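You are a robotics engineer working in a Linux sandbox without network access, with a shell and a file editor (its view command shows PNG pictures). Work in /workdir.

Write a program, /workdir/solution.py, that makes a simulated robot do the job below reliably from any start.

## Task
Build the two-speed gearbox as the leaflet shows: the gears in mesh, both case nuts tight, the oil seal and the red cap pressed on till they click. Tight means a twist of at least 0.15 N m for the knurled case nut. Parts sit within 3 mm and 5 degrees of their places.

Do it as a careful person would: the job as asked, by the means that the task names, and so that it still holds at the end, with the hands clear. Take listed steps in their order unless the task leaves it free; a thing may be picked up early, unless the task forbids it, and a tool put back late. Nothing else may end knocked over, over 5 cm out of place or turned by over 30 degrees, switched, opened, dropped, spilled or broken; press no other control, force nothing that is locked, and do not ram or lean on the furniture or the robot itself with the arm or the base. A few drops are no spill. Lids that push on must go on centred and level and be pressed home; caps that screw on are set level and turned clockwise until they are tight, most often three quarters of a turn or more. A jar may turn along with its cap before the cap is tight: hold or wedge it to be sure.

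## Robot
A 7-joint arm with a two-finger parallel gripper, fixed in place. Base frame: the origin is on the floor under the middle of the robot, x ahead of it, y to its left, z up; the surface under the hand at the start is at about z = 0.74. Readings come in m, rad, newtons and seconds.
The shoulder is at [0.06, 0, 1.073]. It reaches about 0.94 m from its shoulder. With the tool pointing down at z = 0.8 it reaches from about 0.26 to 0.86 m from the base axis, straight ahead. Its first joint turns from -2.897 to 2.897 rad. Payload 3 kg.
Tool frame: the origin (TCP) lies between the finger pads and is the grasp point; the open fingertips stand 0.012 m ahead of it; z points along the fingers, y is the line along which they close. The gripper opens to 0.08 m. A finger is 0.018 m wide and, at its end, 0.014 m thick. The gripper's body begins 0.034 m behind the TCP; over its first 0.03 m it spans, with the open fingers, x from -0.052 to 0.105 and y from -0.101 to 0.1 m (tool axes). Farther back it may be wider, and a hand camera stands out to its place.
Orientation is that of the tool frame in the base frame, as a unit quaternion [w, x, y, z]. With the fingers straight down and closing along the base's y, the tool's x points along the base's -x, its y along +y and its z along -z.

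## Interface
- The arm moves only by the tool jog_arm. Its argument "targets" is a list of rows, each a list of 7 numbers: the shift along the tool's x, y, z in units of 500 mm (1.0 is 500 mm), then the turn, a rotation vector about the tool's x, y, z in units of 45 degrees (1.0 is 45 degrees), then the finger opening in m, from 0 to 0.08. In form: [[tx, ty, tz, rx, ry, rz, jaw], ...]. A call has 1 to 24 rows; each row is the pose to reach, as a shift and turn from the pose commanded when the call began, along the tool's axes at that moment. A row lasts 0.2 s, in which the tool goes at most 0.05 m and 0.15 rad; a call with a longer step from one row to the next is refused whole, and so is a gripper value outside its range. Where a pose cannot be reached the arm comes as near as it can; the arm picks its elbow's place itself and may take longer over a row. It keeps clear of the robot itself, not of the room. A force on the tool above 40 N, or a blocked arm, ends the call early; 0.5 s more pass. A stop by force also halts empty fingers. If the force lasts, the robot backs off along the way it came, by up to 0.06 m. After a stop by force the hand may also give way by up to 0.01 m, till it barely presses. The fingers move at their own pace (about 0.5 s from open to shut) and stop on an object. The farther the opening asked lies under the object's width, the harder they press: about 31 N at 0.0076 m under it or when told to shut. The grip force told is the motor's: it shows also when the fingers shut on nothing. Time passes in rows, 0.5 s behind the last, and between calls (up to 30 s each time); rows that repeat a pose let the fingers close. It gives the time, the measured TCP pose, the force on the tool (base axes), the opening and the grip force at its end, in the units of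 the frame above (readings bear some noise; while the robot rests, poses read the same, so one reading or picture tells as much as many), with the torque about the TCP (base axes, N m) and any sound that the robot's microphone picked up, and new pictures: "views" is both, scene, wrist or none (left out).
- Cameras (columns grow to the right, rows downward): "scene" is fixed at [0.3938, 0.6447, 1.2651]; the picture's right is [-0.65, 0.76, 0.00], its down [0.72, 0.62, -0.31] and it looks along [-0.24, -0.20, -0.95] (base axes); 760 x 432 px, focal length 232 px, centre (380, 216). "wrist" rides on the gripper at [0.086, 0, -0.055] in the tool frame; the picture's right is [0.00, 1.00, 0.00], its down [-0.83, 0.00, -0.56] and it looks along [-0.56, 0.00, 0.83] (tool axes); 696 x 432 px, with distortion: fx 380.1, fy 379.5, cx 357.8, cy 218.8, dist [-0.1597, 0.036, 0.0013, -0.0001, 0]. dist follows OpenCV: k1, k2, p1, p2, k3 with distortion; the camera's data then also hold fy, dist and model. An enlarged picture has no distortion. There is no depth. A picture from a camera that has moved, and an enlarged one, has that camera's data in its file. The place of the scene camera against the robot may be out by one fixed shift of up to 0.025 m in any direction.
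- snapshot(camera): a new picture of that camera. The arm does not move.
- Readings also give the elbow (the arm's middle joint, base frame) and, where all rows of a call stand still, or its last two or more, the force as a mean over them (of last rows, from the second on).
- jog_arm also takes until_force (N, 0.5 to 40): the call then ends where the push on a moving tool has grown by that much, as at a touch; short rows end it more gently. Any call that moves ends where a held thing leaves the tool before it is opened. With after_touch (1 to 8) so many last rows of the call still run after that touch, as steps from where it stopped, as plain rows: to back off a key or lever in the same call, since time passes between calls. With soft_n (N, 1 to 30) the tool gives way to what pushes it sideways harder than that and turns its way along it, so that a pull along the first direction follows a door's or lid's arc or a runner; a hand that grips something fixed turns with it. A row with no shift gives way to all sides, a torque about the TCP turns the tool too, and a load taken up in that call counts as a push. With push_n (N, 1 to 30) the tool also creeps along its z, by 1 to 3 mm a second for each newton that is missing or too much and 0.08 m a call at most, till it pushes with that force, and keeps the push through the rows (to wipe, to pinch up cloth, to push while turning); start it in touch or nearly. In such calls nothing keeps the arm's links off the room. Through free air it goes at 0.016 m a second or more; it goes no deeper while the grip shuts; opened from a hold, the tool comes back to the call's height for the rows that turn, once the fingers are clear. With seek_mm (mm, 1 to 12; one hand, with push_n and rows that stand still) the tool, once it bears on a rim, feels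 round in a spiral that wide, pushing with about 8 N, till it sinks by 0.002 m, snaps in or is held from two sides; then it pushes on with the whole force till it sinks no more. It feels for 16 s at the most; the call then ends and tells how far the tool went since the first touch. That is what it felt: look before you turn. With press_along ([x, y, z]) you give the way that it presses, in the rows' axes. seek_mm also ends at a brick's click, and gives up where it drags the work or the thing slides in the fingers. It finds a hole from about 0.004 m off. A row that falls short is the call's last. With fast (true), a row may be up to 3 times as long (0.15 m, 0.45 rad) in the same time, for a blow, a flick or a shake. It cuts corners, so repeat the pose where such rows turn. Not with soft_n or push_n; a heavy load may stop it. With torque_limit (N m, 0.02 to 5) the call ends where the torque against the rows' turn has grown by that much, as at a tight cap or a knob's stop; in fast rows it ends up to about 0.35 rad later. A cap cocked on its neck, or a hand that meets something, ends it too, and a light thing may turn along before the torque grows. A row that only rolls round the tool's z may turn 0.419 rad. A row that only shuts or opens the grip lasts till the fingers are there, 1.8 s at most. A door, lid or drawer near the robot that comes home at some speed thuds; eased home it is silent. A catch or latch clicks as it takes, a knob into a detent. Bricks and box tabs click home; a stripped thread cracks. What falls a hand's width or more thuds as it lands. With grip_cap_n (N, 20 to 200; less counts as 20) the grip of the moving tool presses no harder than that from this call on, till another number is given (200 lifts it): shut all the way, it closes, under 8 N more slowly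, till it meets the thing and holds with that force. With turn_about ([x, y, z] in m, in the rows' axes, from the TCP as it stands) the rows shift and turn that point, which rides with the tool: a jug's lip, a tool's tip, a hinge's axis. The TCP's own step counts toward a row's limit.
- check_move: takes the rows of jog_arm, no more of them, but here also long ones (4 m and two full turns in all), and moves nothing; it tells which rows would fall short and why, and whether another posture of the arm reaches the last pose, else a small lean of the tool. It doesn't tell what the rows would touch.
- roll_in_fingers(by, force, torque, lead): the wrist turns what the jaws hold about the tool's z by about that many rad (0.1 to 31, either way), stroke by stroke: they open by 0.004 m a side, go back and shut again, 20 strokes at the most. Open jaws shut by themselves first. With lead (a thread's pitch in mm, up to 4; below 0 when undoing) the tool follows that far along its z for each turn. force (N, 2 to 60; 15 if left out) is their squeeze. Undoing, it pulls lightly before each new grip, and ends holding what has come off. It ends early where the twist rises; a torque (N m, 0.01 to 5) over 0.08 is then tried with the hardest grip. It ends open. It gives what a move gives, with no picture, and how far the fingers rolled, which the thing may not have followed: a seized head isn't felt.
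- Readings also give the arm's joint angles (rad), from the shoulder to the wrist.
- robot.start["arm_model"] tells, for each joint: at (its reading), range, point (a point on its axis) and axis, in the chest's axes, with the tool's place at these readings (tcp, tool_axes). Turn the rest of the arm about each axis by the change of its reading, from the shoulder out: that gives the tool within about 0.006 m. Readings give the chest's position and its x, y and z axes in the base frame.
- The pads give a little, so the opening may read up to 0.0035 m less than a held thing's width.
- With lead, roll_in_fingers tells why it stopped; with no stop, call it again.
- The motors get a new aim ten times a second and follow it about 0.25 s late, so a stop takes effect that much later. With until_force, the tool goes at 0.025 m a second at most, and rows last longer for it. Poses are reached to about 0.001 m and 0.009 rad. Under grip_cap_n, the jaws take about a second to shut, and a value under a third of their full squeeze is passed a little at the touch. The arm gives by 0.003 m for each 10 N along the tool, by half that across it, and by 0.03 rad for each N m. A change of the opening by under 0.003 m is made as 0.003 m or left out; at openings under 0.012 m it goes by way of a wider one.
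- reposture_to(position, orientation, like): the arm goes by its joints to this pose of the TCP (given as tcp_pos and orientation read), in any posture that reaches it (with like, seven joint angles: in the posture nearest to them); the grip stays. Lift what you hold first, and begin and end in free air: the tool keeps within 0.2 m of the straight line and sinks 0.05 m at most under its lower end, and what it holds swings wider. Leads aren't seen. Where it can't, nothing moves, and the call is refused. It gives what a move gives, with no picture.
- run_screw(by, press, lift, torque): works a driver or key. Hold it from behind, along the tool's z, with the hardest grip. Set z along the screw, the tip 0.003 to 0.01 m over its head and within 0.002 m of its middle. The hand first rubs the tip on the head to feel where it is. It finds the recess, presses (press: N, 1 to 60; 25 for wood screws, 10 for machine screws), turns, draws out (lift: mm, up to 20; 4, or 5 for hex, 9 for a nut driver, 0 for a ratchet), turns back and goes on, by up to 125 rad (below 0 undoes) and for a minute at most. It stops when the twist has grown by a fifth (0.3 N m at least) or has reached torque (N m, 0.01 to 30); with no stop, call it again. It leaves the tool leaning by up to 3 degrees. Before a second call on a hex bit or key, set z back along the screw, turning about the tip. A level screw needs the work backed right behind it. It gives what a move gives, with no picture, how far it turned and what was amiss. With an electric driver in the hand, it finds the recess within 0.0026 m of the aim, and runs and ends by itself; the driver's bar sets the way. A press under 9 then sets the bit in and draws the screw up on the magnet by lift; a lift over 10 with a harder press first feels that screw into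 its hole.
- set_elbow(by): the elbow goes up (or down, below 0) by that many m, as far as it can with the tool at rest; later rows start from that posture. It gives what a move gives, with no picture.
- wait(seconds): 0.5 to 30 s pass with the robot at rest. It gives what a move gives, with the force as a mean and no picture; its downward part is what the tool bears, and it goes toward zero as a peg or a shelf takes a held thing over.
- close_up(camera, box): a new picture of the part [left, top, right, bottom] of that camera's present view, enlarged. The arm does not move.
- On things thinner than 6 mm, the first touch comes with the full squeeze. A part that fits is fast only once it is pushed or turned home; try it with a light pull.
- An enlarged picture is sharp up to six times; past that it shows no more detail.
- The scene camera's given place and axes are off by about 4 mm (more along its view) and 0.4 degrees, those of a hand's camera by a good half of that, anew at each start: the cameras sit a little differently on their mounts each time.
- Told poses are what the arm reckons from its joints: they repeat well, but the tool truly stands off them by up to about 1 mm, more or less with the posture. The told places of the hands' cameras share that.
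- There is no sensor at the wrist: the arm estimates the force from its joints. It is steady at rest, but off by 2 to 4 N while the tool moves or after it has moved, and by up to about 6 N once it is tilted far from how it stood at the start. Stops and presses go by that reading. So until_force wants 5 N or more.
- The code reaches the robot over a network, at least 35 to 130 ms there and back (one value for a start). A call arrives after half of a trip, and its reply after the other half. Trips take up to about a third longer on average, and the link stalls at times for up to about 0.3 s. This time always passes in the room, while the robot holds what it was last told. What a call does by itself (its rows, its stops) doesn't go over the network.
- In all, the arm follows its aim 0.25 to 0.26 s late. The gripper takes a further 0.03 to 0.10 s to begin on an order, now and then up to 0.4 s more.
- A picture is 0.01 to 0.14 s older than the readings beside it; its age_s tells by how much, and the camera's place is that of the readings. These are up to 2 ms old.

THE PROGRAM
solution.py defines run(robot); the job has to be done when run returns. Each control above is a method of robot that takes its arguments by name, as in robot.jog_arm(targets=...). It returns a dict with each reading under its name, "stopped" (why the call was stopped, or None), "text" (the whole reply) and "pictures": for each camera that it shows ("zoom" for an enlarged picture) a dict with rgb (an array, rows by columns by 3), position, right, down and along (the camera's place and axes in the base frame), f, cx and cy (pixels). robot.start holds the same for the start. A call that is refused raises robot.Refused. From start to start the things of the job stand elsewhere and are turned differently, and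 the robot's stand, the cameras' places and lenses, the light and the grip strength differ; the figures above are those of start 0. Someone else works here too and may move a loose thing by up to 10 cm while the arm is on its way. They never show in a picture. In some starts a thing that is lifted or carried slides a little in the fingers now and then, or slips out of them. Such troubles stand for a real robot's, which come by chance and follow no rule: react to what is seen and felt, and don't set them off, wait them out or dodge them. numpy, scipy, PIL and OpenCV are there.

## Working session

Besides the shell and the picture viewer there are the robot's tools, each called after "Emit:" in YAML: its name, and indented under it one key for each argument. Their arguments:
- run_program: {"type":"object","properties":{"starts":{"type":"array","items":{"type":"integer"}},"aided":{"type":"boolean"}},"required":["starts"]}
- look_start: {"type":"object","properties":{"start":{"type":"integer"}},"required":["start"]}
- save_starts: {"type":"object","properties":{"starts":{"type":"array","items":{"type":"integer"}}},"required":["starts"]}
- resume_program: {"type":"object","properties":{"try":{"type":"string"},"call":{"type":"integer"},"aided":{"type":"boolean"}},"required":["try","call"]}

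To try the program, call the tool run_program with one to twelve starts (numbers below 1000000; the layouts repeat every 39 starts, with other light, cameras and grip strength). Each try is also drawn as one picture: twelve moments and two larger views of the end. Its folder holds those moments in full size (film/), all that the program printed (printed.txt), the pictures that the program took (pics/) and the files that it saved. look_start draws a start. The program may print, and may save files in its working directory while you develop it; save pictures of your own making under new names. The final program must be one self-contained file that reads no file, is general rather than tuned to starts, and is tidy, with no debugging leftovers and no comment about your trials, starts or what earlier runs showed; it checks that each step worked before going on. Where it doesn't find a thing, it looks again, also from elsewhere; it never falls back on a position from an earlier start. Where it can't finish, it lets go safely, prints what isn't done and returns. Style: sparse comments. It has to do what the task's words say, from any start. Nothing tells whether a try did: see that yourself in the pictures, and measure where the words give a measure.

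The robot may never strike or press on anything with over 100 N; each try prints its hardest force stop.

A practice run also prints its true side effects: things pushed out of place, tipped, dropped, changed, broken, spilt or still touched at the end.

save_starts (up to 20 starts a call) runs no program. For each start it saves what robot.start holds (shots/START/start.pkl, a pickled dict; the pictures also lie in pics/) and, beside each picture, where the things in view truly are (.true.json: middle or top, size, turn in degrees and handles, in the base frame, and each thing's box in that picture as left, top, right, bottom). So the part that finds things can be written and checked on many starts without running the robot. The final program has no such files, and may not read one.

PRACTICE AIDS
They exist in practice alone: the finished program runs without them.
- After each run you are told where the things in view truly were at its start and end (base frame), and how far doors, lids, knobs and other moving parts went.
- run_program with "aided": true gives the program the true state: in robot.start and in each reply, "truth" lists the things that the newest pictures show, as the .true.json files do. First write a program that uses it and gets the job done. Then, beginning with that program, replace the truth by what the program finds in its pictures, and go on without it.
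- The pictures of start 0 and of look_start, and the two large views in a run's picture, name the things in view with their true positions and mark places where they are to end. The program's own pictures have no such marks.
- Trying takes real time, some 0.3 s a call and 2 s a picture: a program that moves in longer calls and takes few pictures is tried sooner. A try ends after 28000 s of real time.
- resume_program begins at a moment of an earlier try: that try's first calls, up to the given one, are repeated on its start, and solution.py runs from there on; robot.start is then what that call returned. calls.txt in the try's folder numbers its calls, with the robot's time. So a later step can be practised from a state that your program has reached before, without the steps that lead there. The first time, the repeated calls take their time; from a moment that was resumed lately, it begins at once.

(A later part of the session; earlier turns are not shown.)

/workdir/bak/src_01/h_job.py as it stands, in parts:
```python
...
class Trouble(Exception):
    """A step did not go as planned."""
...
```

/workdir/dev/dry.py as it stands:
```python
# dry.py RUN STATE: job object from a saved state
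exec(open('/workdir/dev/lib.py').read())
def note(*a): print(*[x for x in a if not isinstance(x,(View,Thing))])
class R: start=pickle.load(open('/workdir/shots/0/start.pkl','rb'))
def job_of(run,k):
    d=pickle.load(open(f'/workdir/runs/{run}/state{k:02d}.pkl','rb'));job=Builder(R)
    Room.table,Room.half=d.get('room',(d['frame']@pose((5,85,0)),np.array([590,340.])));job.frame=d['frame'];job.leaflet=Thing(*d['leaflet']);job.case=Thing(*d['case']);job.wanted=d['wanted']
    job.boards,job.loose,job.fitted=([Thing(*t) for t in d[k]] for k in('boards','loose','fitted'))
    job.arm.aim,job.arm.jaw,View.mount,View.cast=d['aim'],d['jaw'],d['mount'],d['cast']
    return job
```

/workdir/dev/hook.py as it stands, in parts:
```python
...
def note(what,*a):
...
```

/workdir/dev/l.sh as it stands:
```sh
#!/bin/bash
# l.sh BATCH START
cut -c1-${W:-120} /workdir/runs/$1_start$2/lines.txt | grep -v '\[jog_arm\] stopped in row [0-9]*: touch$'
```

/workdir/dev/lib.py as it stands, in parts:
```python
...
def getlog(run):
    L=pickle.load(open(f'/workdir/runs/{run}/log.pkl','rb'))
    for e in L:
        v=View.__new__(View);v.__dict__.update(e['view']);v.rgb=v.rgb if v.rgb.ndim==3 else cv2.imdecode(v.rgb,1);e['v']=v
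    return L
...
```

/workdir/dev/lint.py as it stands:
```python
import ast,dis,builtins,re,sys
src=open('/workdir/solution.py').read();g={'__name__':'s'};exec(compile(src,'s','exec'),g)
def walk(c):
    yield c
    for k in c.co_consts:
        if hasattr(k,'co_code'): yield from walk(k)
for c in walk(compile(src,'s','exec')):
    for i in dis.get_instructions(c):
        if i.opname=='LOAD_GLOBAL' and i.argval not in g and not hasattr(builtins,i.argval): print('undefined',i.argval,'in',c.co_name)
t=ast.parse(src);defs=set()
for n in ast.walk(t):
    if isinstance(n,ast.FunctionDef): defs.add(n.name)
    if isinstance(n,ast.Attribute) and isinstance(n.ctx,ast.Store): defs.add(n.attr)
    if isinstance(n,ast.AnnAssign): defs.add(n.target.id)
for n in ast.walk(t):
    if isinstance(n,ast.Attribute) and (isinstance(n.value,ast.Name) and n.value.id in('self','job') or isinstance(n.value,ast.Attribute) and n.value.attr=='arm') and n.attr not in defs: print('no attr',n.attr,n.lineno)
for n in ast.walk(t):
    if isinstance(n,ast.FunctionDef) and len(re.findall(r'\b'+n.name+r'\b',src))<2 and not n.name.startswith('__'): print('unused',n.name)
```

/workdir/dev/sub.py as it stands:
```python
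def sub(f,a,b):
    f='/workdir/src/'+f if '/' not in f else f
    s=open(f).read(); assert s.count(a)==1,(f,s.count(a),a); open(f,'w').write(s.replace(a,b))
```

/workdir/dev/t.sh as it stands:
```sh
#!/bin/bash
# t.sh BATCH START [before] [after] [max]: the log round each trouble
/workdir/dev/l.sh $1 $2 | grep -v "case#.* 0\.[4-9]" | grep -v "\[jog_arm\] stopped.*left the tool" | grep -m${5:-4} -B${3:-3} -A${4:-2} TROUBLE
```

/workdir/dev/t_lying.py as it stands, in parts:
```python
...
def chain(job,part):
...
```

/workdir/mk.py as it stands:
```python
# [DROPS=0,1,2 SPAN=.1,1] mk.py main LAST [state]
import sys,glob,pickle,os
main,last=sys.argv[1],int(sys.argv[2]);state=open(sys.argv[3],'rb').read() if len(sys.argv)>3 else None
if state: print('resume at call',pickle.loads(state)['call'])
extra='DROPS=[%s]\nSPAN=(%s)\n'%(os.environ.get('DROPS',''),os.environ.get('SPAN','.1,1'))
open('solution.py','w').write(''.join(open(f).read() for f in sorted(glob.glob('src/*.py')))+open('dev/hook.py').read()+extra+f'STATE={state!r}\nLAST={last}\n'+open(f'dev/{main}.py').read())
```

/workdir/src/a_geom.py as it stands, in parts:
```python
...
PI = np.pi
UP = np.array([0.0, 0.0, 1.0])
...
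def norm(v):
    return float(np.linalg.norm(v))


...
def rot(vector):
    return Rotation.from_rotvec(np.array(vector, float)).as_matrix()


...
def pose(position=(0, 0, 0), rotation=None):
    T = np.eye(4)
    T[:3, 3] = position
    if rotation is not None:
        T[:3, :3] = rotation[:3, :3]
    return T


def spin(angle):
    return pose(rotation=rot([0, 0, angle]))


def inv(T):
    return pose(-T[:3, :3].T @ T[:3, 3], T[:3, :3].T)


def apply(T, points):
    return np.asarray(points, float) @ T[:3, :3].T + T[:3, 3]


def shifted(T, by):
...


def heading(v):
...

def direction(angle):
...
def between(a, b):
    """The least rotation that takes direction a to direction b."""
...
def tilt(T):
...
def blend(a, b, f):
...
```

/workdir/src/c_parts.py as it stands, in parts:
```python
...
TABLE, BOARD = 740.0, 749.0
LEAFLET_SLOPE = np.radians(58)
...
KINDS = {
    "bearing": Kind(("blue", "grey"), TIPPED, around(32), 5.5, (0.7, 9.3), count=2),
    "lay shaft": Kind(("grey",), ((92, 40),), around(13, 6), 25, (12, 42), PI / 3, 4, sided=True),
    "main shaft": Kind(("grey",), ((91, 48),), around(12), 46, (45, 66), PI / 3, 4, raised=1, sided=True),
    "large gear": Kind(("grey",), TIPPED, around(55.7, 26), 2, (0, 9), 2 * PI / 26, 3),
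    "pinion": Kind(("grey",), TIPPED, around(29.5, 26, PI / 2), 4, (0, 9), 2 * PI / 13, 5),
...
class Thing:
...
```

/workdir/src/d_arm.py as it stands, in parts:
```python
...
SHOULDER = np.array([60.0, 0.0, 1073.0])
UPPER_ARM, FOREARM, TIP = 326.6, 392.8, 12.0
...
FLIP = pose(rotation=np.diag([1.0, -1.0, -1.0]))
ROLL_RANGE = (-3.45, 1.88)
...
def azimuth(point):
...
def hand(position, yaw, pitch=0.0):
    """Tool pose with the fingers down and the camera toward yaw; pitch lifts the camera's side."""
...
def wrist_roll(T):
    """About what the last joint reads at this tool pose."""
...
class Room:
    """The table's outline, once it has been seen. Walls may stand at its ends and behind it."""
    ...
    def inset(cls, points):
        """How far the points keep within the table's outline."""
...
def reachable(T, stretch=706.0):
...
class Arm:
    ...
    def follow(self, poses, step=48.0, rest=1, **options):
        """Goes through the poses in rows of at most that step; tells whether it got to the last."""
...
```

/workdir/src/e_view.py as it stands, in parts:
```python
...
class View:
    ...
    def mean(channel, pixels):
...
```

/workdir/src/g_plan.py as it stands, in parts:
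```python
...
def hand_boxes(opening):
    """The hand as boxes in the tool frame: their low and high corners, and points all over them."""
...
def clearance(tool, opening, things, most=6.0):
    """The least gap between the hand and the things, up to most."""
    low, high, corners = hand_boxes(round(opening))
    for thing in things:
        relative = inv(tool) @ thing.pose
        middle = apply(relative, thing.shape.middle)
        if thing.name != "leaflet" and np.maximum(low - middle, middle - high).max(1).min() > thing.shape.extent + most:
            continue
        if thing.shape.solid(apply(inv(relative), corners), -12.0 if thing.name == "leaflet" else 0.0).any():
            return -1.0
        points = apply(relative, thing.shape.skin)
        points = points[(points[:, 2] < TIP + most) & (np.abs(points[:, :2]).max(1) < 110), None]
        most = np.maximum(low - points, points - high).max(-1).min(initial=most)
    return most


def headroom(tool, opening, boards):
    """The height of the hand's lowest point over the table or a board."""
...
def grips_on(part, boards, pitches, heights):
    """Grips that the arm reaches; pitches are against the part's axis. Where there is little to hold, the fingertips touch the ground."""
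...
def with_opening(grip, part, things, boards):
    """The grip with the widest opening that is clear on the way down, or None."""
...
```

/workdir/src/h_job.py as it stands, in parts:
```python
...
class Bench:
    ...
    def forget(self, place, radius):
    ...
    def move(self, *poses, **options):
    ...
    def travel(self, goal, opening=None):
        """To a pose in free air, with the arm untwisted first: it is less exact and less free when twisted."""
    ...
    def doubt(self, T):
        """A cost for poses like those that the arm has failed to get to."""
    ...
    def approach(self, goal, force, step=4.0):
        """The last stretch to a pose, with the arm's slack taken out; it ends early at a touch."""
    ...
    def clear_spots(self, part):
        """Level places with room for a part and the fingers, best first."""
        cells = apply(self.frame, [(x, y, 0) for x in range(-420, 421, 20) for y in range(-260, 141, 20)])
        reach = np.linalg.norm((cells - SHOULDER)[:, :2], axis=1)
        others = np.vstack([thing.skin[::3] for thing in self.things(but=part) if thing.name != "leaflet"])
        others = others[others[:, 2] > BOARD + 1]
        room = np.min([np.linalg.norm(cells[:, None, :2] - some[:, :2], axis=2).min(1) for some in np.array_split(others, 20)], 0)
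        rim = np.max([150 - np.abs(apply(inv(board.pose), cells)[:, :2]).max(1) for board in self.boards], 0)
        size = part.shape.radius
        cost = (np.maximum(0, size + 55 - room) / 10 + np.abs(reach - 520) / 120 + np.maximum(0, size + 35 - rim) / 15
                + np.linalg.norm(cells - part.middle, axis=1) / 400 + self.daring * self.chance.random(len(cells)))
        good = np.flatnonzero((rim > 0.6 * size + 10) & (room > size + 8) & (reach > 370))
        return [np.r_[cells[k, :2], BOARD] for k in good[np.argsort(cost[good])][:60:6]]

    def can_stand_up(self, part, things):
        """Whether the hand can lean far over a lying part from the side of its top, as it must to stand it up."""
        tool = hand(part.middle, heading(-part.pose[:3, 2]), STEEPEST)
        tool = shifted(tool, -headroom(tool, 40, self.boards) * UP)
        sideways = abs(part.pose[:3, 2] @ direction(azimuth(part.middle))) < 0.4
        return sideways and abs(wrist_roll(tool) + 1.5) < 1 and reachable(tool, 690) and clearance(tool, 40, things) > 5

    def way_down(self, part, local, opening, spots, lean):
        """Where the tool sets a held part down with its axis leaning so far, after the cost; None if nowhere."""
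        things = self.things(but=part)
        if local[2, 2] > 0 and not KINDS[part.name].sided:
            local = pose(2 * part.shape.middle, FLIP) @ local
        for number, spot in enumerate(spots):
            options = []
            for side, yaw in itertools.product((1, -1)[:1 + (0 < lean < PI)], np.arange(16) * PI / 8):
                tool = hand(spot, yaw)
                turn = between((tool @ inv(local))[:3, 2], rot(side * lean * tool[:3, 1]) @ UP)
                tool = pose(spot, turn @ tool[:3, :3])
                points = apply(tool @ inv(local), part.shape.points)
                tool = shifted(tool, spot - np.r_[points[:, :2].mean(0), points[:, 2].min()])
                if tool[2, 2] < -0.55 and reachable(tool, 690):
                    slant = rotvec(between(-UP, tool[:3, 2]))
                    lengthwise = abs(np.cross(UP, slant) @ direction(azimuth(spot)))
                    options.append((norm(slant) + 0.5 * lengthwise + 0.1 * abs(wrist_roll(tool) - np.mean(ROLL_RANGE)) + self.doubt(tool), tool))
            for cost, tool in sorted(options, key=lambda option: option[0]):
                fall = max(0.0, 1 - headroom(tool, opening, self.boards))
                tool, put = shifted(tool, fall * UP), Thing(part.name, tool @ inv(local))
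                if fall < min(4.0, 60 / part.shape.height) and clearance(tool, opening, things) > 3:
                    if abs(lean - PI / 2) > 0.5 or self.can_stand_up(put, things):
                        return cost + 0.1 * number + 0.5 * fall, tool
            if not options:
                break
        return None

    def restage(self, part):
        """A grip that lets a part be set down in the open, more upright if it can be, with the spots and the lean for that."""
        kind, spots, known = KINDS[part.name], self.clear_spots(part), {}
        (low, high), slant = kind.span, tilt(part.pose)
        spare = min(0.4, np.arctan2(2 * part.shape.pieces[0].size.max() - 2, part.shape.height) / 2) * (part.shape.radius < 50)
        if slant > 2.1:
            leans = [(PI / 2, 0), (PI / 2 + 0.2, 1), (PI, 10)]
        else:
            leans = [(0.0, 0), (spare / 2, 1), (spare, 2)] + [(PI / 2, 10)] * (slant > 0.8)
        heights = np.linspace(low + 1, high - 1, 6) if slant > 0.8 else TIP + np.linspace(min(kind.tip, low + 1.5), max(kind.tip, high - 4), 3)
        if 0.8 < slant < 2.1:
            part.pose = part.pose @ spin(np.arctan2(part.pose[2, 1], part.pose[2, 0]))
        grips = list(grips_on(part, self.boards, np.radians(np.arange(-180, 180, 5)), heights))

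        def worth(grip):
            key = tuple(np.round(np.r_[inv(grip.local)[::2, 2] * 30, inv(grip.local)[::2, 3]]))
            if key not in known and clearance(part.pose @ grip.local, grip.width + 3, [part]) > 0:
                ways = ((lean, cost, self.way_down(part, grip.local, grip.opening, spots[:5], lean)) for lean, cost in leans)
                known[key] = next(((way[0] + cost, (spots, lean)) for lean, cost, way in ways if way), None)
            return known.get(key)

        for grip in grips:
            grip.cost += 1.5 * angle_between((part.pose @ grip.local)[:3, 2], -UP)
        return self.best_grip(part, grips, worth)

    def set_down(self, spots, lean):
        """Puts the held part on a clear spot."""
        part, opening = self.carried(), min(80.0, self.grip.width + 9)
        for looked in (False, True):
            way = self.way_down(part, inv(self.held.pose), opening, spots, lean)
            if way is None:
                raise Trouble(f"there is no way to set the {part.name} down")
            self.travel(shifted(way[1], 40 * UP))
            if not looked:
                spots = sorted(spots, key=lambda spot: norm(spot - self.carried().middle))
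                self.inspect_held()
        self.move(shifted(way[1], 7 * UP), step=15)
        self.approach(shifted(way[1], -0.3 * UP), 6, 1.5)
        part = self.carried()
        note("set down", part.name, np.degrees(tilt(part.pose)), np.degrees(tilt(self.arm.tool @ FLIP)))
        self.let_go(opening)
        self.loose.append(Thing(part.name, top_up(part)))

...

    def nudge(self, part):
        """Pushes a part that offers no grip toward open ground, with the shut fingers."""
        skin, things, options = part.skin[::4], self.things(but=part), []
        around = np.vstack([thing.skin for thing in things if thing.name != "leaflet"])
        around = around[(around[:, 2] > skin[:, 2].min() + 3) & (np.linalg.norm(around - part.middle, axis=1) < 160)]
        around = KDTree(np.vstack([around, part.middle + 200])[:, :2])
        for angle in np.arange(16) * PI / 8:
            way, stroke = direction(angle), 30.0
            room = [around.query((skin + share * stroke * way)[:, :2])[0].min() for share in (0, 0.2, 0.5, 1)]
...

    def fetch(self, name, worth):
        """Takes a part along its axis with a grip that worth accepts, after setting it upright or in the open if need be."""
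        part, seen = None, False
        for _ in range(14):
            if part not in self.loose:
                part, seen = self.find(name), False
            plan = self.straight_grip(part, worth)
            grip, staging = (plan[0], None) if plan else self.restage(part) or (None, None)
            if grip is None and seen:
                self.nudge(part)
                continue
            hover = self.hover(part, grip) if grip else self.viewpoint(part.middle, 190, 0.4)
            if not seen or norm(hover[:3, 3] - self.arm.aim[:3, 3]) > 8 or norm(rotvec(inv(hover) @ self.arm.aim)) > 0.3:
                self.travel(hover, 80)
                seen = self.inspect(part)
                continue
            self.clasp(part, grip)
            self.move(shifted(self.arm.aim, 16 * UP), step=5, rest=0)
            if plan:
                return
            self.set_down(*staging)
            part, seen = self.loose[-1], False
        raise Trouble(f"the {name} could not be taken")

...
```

View /workdir/v/m1.png

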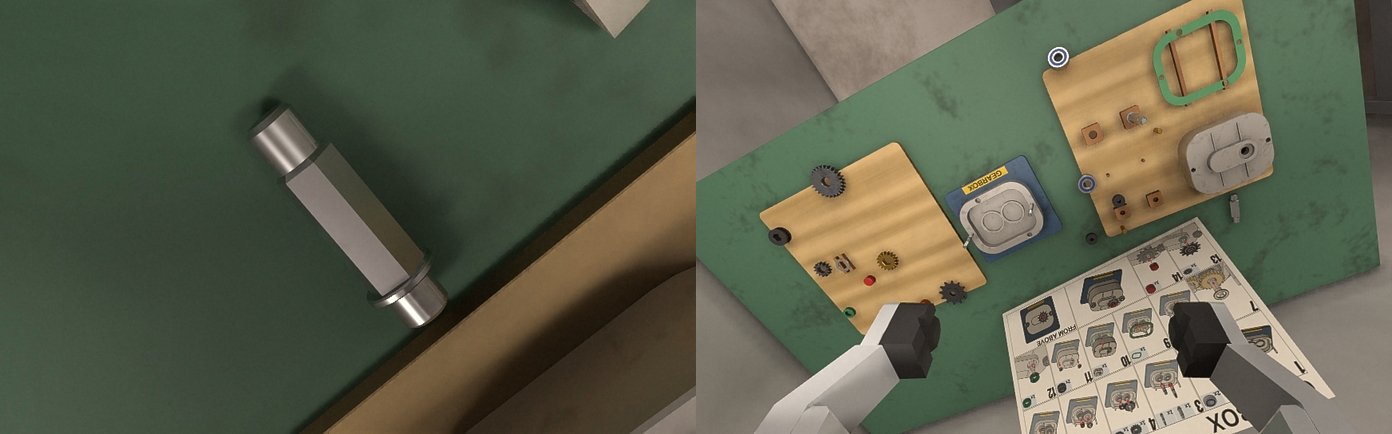

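```bash
cd /workdir; python3 - <<'E'
exec(open('dev/sub.py').read())
sub('g_plan.py','-12.0 if thing.name == "leaflet"','-4.0 if thing.name == "leaflet"')
s=open('src/h_job.py').read()
a=s.index("    def nudge(");b=s.index("    def fetch(")
new='''    def freedom(self, part, things):
        """How many ways the hand has to come down on a part."""
        tools = [hand(part.middle, yaw) for yaw in (heading(part.pose[:3, 2]) + np.arange(2) * PI if abs(part.pose[2, 2]) < 0.7 else np.arange(4) * PI / 2)]
        opening = min(80.0, KINDS[part.name].grips[0][2] + 10)
        tools = [shifted(T, (1 - headroom(T, opening, self.boards)) * UP) for T in tools]
        return sum(reachable(T) and clearance(T, opening, things) > 3 for T in tools)

    def nudge(self, part):
        """Pushes a part that offers no grip toward open ground, with the shut fingers."""
        skin, things, options = part.skin[::4], self.things(but=part), []
        around = np.vstack([thing.skin for thing in things])
        around = around[(around[:, 2] > skin[:, 2].min() + 3) & (around[:, 2] < skin[:, 2].max() + 5)]
        around = KDTree(np.vstack([around, part.middle + 500])[:, :2])
        for angle, stroke in itertools.product(np.arange(16) * PI / 8, (25.0, 45.0)):
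            way = direction(angle)
            room = [around.query((skin + share * stroke * way)[:, :2])[0].min() for share in (0, 0.2, 0.5, 1)]
            if min(room[1:]) < min(room[0], 3) - 0.5 or Room.inset(part.middle + 2 * stroke * way) < min(70, Room.inset(part.middle)):
                continue
            gain = min(room[-1], 35) / 10 + 2 * min(2, self.freedom(Thing(part.name, shifted(part.pose, stroke * way)), things)) - stroke / 40
            for yaw, lean in itertools.product(angle + np.arange(4) * PI / 2, (0, 0.3, 0.6)):
                tool = pose(part.middle, rot(lean * direction(azimuth(part.middle) - PI / 2)) @ hand((0, 0, 0), yaw)[:3, :3])
                tips = apply(tool, [(x, y, TIP) for x in (-9, 9) for y in (-14.5, 14.5)])
                tool = shifted(tool, (part.middle - tips.mean(0)) - way * (np.ptp(tips @ way) / 2 + 2 - ((skin - part.middle) @ way).min()))
                path = [shifted(tool, share * (stroke + 2) * way) for share in (0, 0.5, 1)]
                lift = 1.2 - min(headroom(T, 0, self.boards) for T in path)
                path = [shifted(T, max(lift, -3) * UP) for T in path]
                touching = skin[:, 2].max() - apply(path[0], hand_boxes(0)[2])[:, 2].min()
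                if touching > 2.5 and all(reachable(T) for T in path):
                    cost = lean - gain + abs(norm((path[-1][:3, 3] - SHOULDER)[:2]) - 520) / 60 + self.doubt(path[0])
                    options.append((cost + self.daring * self.chance.random(), path))
        for _, path in sorted(options, key=lambda option: option[0]):
            if clearance(path[0], 0, [part]) > 0.5 and min(clearance(T, 0, things) for T in path) > 1:
                note("nudge", part.name, np.round(path[-1][:3, 3] - path[0][:3, 3]))
                self.travel(shifted(path[0], 40 * UP), 0)
                if self.approach(path[0], 8):
                    self.arm.follow(path[1:], 3, until_force=12)
                self.forget(part.middle, 0)
                self.last_seen[part.name] = part.middle + self.arm.aim[:3, 3] - path[0][:3, 3]
                return self.move(blend(self.arm.aim, path[0], 0.1), shifted(self.arm.aim, 45 * UP), step=10)
        raise Trouble(f"there is no grip on the {part.name}")

'''
open('src/h_job.py','w').write(s[:a]+new+s[b:])
E
cat > /tmp/a.py <<'E'
__name__='x';exec(open('/workdir/dev/t_lying.py').read())
for run,c in(('035_start2',(799,436)),('035_start9',(222,867)),('035_start28',(808,-209))):
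    L=job_of(run,0).leaflet.pose;print(run,apply(inv(L),(*c,873)).round(1),np.degrees(heading(L[:3,0])).round(1))
job=job_of('035_start28',2);e=getlog('035_start28')[12];part=[p for p in job.loose if p.name==e['name']][0];part.pose=e['pose']
P=part.pose.copy();chain(job,part);part.pose=P
job.travel=lambda *a:1/0
try: job.nudge(part)
except ZeroDivisionError: pass
E
python3 /tmp/a.py
```

```text
035_start2 [ -6.2 158.1 -12. ] -46.8
035_start9 [ -2.3 157.4  -9. ] 0.9
035_start28 [  0.6 161.3 -22.4] -84.8
   none 2.8s
nudge lay shaft [27.  0.  0.]
```

```bash
cd /workdir; python3 - <<'E'
exec(open('dev/sub.py').read())
sub('h_job.py','''    def set_down(self''','''    def askew(self, part):
        """Like restage, for a lying part that the fingers can only take at an angle; it swings into line as they shut."""
        lying, middle, things = Thing(part.name, part.pose), part.middle, self.things(but=part)
        for skew in (0.25, -0.25, 0.5, -0.5) if 0.8 < tilt(part.pose) < 2.1 else ():
            part.pose = pose(middle, spin(skew)) @ shifted(lying.pose, -middle)
            if plan := self.restage(part):
                tool, plan[0].opening = part.pose @ plan[0].local, plan[0].width + 12 + 30 * abs(skew)
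                if clearance(tool, plan[0].opening, things + [lying]) > 0.5:
                    return plan
        part.pose = lying.pose
        return None

    def set_down(self''')
sub('h_job.py','self.restage(part) or (None, None)','self.restage(part) or self.askew(part) or (None, None)')
E
cat > /tmp/a.py <<'E'
__name__='x';exec(open('/workdir/dev/t_lying.py').read())
job=job_of('035_start28',2);e=getlog('035_start28')[12];part=[p for p in job.loose if p.name==e['name']][0];part.pose=e['pose']
t=time.time();r=job.askew(part);print(time.time()-t,np.degrees(heading(part.pose[:3,2])),r and (r[0].opening,r[1][1]));chain(job,part)
E
python3 /tmp/a.py
```

```text
10.096151351928711 -5.8355745743608685 None
   none 2.6s
```

```bash
cd /workdir; cat > /tmp/a.py <<'E'
exec(open('/workdir/dev/dry.py').read())
job=job_of('035_start28',2);e=getlog('035_start28')[12];part=[p for p in job.loose if p.name==e['name']][0];part.pose=e['pose']
part.pose = part.pose @ spin(np.arctan2(part.pose[2, 1], part.pose[2, 0]));P=part.pose;m=part.middle;print(np.degrees(LEAFLET_SLOPE))
for skew in (0,-.25,-.5,-.7,.7):
  part.pose=pose(m,spin(skew))@shifted(P,-m);print('\nskew',skew)
  for g in grips_on(part,job.boards,np.radians([-110,-100,-90,90,100,110]),[27]):
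    T=part.pose@g.local;print('%.0f%s'%(np.degrees(tilt(T@FLIP)),'up' if T[2,0]>0 else 'dn'),round(np.degrees(heading(T[:3,0]))),[(t.name[:4],float(round(c,1))) for t in job.things() for c in [min(clearance(T@pose((0,0,-b)),22,[t]) for b in(0,25))] if c<2],end='; ')
E
python3 /tmp/a.py
```

```text
58.00000000000001

skew 0
15dn 174 [('cove', -1.0)]; 5dn 174 [('cove', 0.1)]; 5up 174 [('leaf', -1.0)]; 5dn -6 [('leaf', -1.0)]; 5up -6 []; 15up -6 [('cove', 1.1)]; 
skew -0.25
15dn 160 [('cove', -1.0)]; 5dn 160 [('cove', 0.1)]; 5up 160 []; 5dn -20 [('leaf', -1.0)]; 5up -20 []; 15up -20 [('cove', 0.9)]; 
skew -0.5
15dn 146 [('cove', -1.0)]; 5dn 146 []; 5up 146 []; 5dn -34 [('leaf', -1.0)]; 5up -34 [('leaf', -1.0)]; 15up -34 [('leaf', -1.0), ('cove', -1.5)]; 
skew -0.7
15dn 134 [('cove', -1.0)]; 5dn 134 [('cove', 1.1)]; 5up 134 []; 5dn -46 [('leaf', -1.0)]; 5up -46 [('leaf', -1.0), ('cove', 1.1)]; 15up -46 [('leaf', -1.0), ('cove', -1.0)]; 
skew 0.7
15dn -146 [('leaf', -1.0), ('cove', -1.0)]; 5dn -146 [('leaf', -1.0)]; 5up -146 [('leaf', -1.0)]; 
```

```bash
cd /workdir; cat > /tmp/a.py <<'E'
exec(open('/workdir/dev/dry.py').read())
job=job_of('035_start28',2);e=getlog('035_start28')[12];part=[p for p in job.loose if p.name==e['name']][0];part.pose=e['pose']
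part.pose = part.pose @ spin(np.arctan2(part.pose[2, 1], part.pose[2, 0]));things=job.things(but=part)
spots=job.clear_spots(part);print(np.round(spots)[:,:2].tolist())
gs=[h for g in grips_on(part,job.boards,np.radians(np.arange(-180,180,5)),np.linspace(13,41,6)) for h in [with_opening(g,part,things,job.boards)] if h]
for g in gs:
    T=part.pose@g.local;print('%.0f%s'%(np.degrees(tilt(T@FLIP)),'up' if T[2,0]>0 else 'dn'),round(g.local[2,3]),clearance(T,16,[part]),[bool(job.way_down(part,g.local,g.opening,[s],PI/2)) for s in spots])
E
python3 /tmp/a.py
```

```text
[[409.0, -471.0], [489.0, -472.0], [389.0, -471.0], [409.0, -491.0], [369.0, -451.0], [549.0, -452.0], [428.0, -611.0], [431.0, -91.0], [591.0, -32.0], [448.0, -592.0]]
0up 13 -0.9560509997853597 [False, False, False, False, False, False, False, False, False, False]
0up 18 -0.9560509997853437 [False, False, False, False, False, False, True, False, False, False]
0dn 13 -0.9560509997853739 [False, False, False, False, False, False, False, False, False, False]
0dn 18 -0.9560509997853437 [False, False, False, False, False, False, True, False, False, False]
5up 13 -0.9560509997853597 [False, False, False, False, False, False, False, False, False, False]
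5up 18 -0.6722236565794155 [False, False, False, False, False, False, True, False, False, False]
5up 24 1.4999999999999867 [False, False, False, False, False, False, True, False, False, False]
5up 29 1.4999999999999991 [False, False, False, False, False, False, True, False, False, False]
10up 13 -0.9560509997853597 [False, False, False, False, False, False, False, False, False, False]
10up 18 -0.6167478045877637 [False, False, False, False, False, False, True, False, False, False]
10up 24 1.4999999999999867 [False, False, False, False, False, False, True, False, False, False]
10up 29 1.4999999999999991 [False, False, False, False, False, False, True, False, False, False]
10up 35 1.499999999999985 [False, False, False, False, False, False, True, False, False, False]
15up 12 -0.9560509997853739 [False, False, False, False, False, False, False, False, False, False]
15up 18 -0.6167478045877637 [False, False, False, False, False, False, True, False, False, False]
15up 24 1.4999999999999867 [False, False, False, False, False, False, True, False, False, False]
15up 35 1.499999999999985 [False, False, False, False, False, False, True, False, False, False]
20up 40 1.4999999999999991 [False, False, False, False, False, False, True, False, False, False]
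25up 40 1.4999999999999991 [False, False, False, False, False, False, True, False, False, False]
```

```bash
cd /workdir; python3 - <<'E'
exec(open('dev/sub.py').read())
sub('h_job.py','return sideways and abs(wrist_roll(tool) + 1.5) < 1 and reachable(tool, 690)','return sideways and wrist_roll(tool) < ROLL_RANGE[1] - 0.2 and reachable(tool, 690)')
sub('h_job.py','''        return [np.r_[cells[k, :2], BOARD] for k in good[np.argsort(cost[good])][:60:6]]
''','''        spots = []
        for spot in cells[good[np.argsort(cost[good])]] * (1, 1, 0) + BOARD * UP:
            spots += [spot] * all(norm(spot - other) > 50 for other in spots)
        return spots[:10]
''')
sub('h_job.py','spots[:5], lean))','spots[:10 if cost > 5 else 4], lean))')
sub('h_job.py','''            if not options:
                break
        return None

    def restage''','''            if not options and number:
                break
        return None

    def restage''')
E
time python3 dev/t_lying.py
```

```text
035_start17 lay shaft [156.9 369.9 748.8] tilt 96
   pick 6up j7 -2.5 h 24 len 17.6 -> lean 1.57 place 0up j7 -1.4 [575.  85. 763.] 6.9s
   pick 50up j7 -1.1 h 30 len 15.4 -> lean 0.00 place 40dn j7 -1.7 [575.  73. 779.] 7.5s
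035_start28 lay shaft [705.   55.8 748.2] tilt 95
   pick 10up j7 -2.9 h 24 len 17.6 -> lean 1.57 place 15up j7 -1.2 [ 404. -474.  764.] 1.3s
   pick 40dn j7 -1.6 h 41 len 11.0 -> lean 0.00 place 50up j7 -1.4 [ 414. -466.  790.] 6.0s
035_start9 nut [100.7 661.  750.9] tilt 90
   pick 25up j7 -1.6 h 8 len 8.2 -> lean 1.57 place 25up j7 -1.6 [387. 471. 765.] 3.5s
   pick 30dn j7 -2.0 h 12 len 8.2 -> lean 0.18 place 50up j7 -1.1 [383. 474. 765.] 15.6s
035_start18 dowel [628.9 -69.5 744.1] tilt 90
   pick 0up j7 -0.1 h 6 len 13.4 -> lean 1.57 place 0dn j7 -1.9 [ 433. -357.  762.] 6.0s
   pick 50up j7 0.9 h 20 len 7.5 -> lean 0.00 place 40dn j7 -1.4 [ 421. -366.  769.] 13.3s
035_start18 dowel [ 618.2 -154.1  744.1] tilt 90
   pick 30dn j7 0.1 h 13 len 5.5 -> lean 0.07 place 56up j7 1.5 [ 398. -426.  764.] 11.2s
035_start2 nut [277.1 304.3 746.4] tilt 180
   pick 30dn j7 -2.8 h -3 len 5.8 -> lean 1.77 place 49up j7 -1.0 [307. 376. 765.] 5.6s
   pick 40dn j7 -1.7 h 12 len 8.2 -> lean 0.18 place 40up j7 -1.2 [578.  71. 765.] 27.5s
real	1m46.649s
user	1m45.546s
sys	0m0.442s
```

```bash
cd /workdir; python3 - <<'E'
exec(open('dev/sub.py').read())
s=open('src/h_job.py').read()
a=s.index("    def way_down(");b=s.index("    def restage(")
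new='''    def way_down(self, part, local, opening, spots, lean):
        """Where the tool sets a held part down with its axis leaning so far, after the cost; None if nowhere."""
        things, stances, most = self.things(but=part), [], min(4.0, 60 / part.shape.height)
        if local[2, 2] > 0 and not KINDS[part.name].sided:
            local = pose(2 * part.shape.middle, FLIP) @ local
        for side in (1, -1)[:1 + (0 < lean < PI)]:
            tool = pose(rotation=between((FLIP @ inv(local))[:3, 2], rot([0, side * lean, 0]) @ UP)) @ FLIP
            points = apply(tool @ inv(local), part.shape.points)
            tool = shifted(tool, -np.r_[points[:, :2].mean(0), points[:, 2].min()])
            if tool[2, 2] < -0.55 and apply(tool, hand_boxes(round(opening))[2])[:, 2].min() > TABLE - BOARD - most:
                stances += [spin(yaw) @ tool for yaw in np.arange(16) * PI / 8]
        for number, spot in enumerate(spots):
            options = []
            for tool in (shifted(stance, spot) for stance in stances):
                fall = max(0.0, 1 - headroom(tool, opening, self.boards))
                if fall < most and reachable(tool, 690):
                    cost = tilt(tool @ FLIP) + 0.6 * abs(tool[:3, 2] @ direction(azimuth(spot))) + 0.5 * fall + self.doubt(tool)
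                    options.append((cost + 0.1 * (number + abs(wrist_roll(tool) - np.mean(ROLL_RANGE))), tool, shifted(tool, fall * UP)))
            for cost, resting, tool in sorted(options, key=lambda option: option[0]):
                if abs(lean - PI / 2) > 0.5 or self.can_stand_up(Thing(part.name, resting @ inv(local)), things):
                    if clearance(tool, opening, things) > 3:
                        return cost, tool
        return None

'''
open('src/h_job.py','w').write(s[:a]+new+s[b:])
E
time python3 dev/t_lying.py; python3 mk.py main1 20; python3 dev/lint.py
```

```text
035_start17 lay shaft [156.9 369.9 748.8] tilt 96
   pick 6up j7 -2.5 h 24 len 17.6 -> lean 1.57 place 0up j7 -1.4 [575.  85. 763.] 3.7s
   pick 50up j7 -1.1 h 30 len 15.4 -> lean 0.00 place 40dn j7 -1.7 [575.  73. 779.] 3.9s
035_start28 lay shaft [705.   55.8 748.2] tilt 95
   pick 10up j7 -2.9 h 24 len 17.6 -> lean 1.57 place 15up j7 -1.2 [ 404. -474.  764.] 1.2s
   pick 40dn j7 -1.6 h 41 len 11.0 -> lean 0.00 place 50up j7 -1.4 [ 414. -466.  790.] 3.1s
035_start9 nut [100.7 661.  750.9] tilt 90
   pick 25up j7 -1.6 h 8 len 8.2 -> lean 1.57 place 25up j7 -1.6 [387. 471. 765.] 3.1s
   pick 30dn j7 -2.0 h 12 len 8.2 -> lean 0.18 place 50up j7 -1.1 [383. 474. 765.] 5.7s
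035_start18 dowel [628.9 -69.5 744.1] tilt 90
   pick 0up j7 -0.1 h 6 len 13.4 -> lean 1.57 place 0dn j7 -1.9 [ 433. -357.  762.] 3.1s
   pick 50up j7 0.9 h 20 len 7.5 -> lean 0.00 place 40dn j7 -1.4 [ 421. -366.  769.] 5.5s
035_start18 dowel [ 618.2 -154.1  744.1] tilt 90
   pick 30dn j7 0.1 h 13 len 5.5 -> lean 0.07 place 56up j7 1.5 [ 398. -426.  764.] 5.3s
035_start2 nut [277.1 304.3 746.4] tilt 180
   pick 30dn j7 -2.8 h -3 len 5.8 -> lean 1.77 place 49up j7 -1.0 [307. 376. 765.] 5.2s
   pick 25dn j7 -1.6 h 12 len 8.2 -> lean 0.18 place 55up j7 1.8 [576.  63. 764.] 11.6s
no attr NORMALS 129
unused run
real	0m53.669s
user	0m52.489s
sys	0m0.526s
```

```bash
cd /workdir; W=110 dev/l.sh 035 18 | sed -n '/state 3 /,/state 12 /p' | grep -v "inspect#\|case#\|gripped\|held#" | head -70; echo; grep -h "strokes" runs/035_start9/lines.txt; dev/t.sh 035 2 3 1 1
```

```text
140 ==== state 3 main shaft t=237 cpu=36
152 lower main shaft 36.20 35.85 [0.5 0.2 0. ] 0.30 1.60 0.30 11.80
153 lower main shaft 28.00 30.05 [0.5 0.2 0. ] -0.30 1.60 3.60 11.80
159 fitted#25 main shaft 0.75 -19.44 -0.55 30.73 | -0.7 0.2 -90.2
159 ==== state 4 large gear t=266 cpu=39
172 lower large gear 63.84 63.49 [-0.1  0.3  0. ] -1.20 0.00 -0.10 54.60
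178 fitted#30 large gear 0.73 -19.52 0.31 41.16 | -1.0 0.2 -42.7
178 ==== state 5 pinion t=310 cpu=53
189 set down pinion 0.26 22.61
202 fitted#36 lay shaft 0.71 19.39 -0.18 31.26 | -0.1 0.3 -28.7
203 fitted#37 large gear 0.73 -19.06 0.23 41.42 | -0.7 0.2 -42.7
206 lower pinion 65.70 65.56 [0.4 0.2 0. ] -0.20 1.50 0.60 28.30
208 lower pinion 41.70 42.06 [0.3 0.1 0. ] 0.40 0.80 -0.70 28.00
214 fitted#39 pinion 0.76 19.76 -0.43 42.25 | 0.3 -0.4 30.7
214 ==== state 6 spacer t=367 cpu=57
227 lower spacer 50.70 51.26 [0.1 0.4 0. ] -0.60 0.50 2.00 20.70
233 fitted#44 spacer 0.82 19.65 -0.05 51.18 | 0.3 0.0 -88.6
233 ==== state 7 selector ring t=397 cpu=60
243 fitted#48 main shaft 0.76 -18.95 0.03 30.78 | 0.5 -0.9 -84.6
247 lower selector ring 66.83 67.57 [-0.4  0.4  0. ] 0.10 0.00 -0.20 30.80
253 fitted#50 selector ring 0.78 -19.37 -0.01 51.31 | -0.9 0.6 -25.0
253 ==== state 8 small brass gear t=429 cpu=63
260   [jog_arm] stopped in row 3: the held thing left the tool; the commanded pose is now the measured one | s
260 TROUBLE stopped in row 3: the held thing left the tool; the commanded pose is now the measured one
267 spot 1 1 [('small brass gear', 11)] missing 0
279 fitted#56 lay shaft 0.76 19.59 -0.24 31.52 | 0.1 -0.0 -29.8
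282 lower small brass gear 62.70 62.53 [-0.2 -0.5  0. ] -0.20 -0.20 0.40 36.70
288 fitted#58 small brass gear 0.78 19.33 -0.07 62.30 | 0.4 -0.3 -29.5
288 ==== state 9 large brass gear t=478 cpu=66
295   [jog_arm] stopped in row 4: the held thing left the tool; the commanded pose is now the measured one | s
295 TROUBLE stopped in row 4: the held thing left the tool; the commanded pose is now the measured one
302 spot 1 1 [('large brass gear', 0)] missing 0
314 fitted#64 small brass gear 0.72 19.56 -0.36 62.55 | -0.6 -0.6 -30.4
318 lower large brass gear 62.70 62.48 [-0.5 -0.4  0. ] 1.00 0.40 1.30 46.20
324 fitted#66 large brass gear 0.80 -19.63 0.10 62.30 | -0.8 0.4 -74.6
324 ==== state 10 washer t=530 cpu=72
337 lower washer 75.99 76.22 [-0.5  0.5  0. ] -0.60 0.90 0.90 24.90
343 fitted#71 washer 0.84 -19.49 0.31 71.82 | -0.3 -0.2 -59.4
343 ==== state 11 dowel t=559 cpu=74
351 untwist [-0.1   0.    0.    2.48  0.45  0.71 -0.75] [-0.44 -0.    0.32  2.5   0.    0.65 -0.44] [ 0.181319
357 lower dowel 40.20 41.47 [-0.1  0.1  0. ] -0.20 0.80 2.70 7.00
358 lower dowel 31.00 34.37 [-0.1  0.1  0. ] 0.90 -0.10 7.90 7.00
364 fitted#76 dowel 0.87 18.14 -46.21 34.50 | 0.6 -0.0 -104.9
364 ==== state 12 dowel t=596 cpu=78

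466 strokes 5.30 []
494 strokes 0.41 [0, 0, 0, 1, 1, 1, 1]
145 ==== state 5 pinion t=249 cpu=45
147 inspect#27 pinion 0.70 [736.5 280.  750.7] tilt 28
150 gripped pinion 28.00 29.50 43.90
152 TROUBLE stopped in row 6: the held thing left the tool; the commanded pose is now the measured one
159 spot 1 1 [('pinion', 17)] missing 0
```

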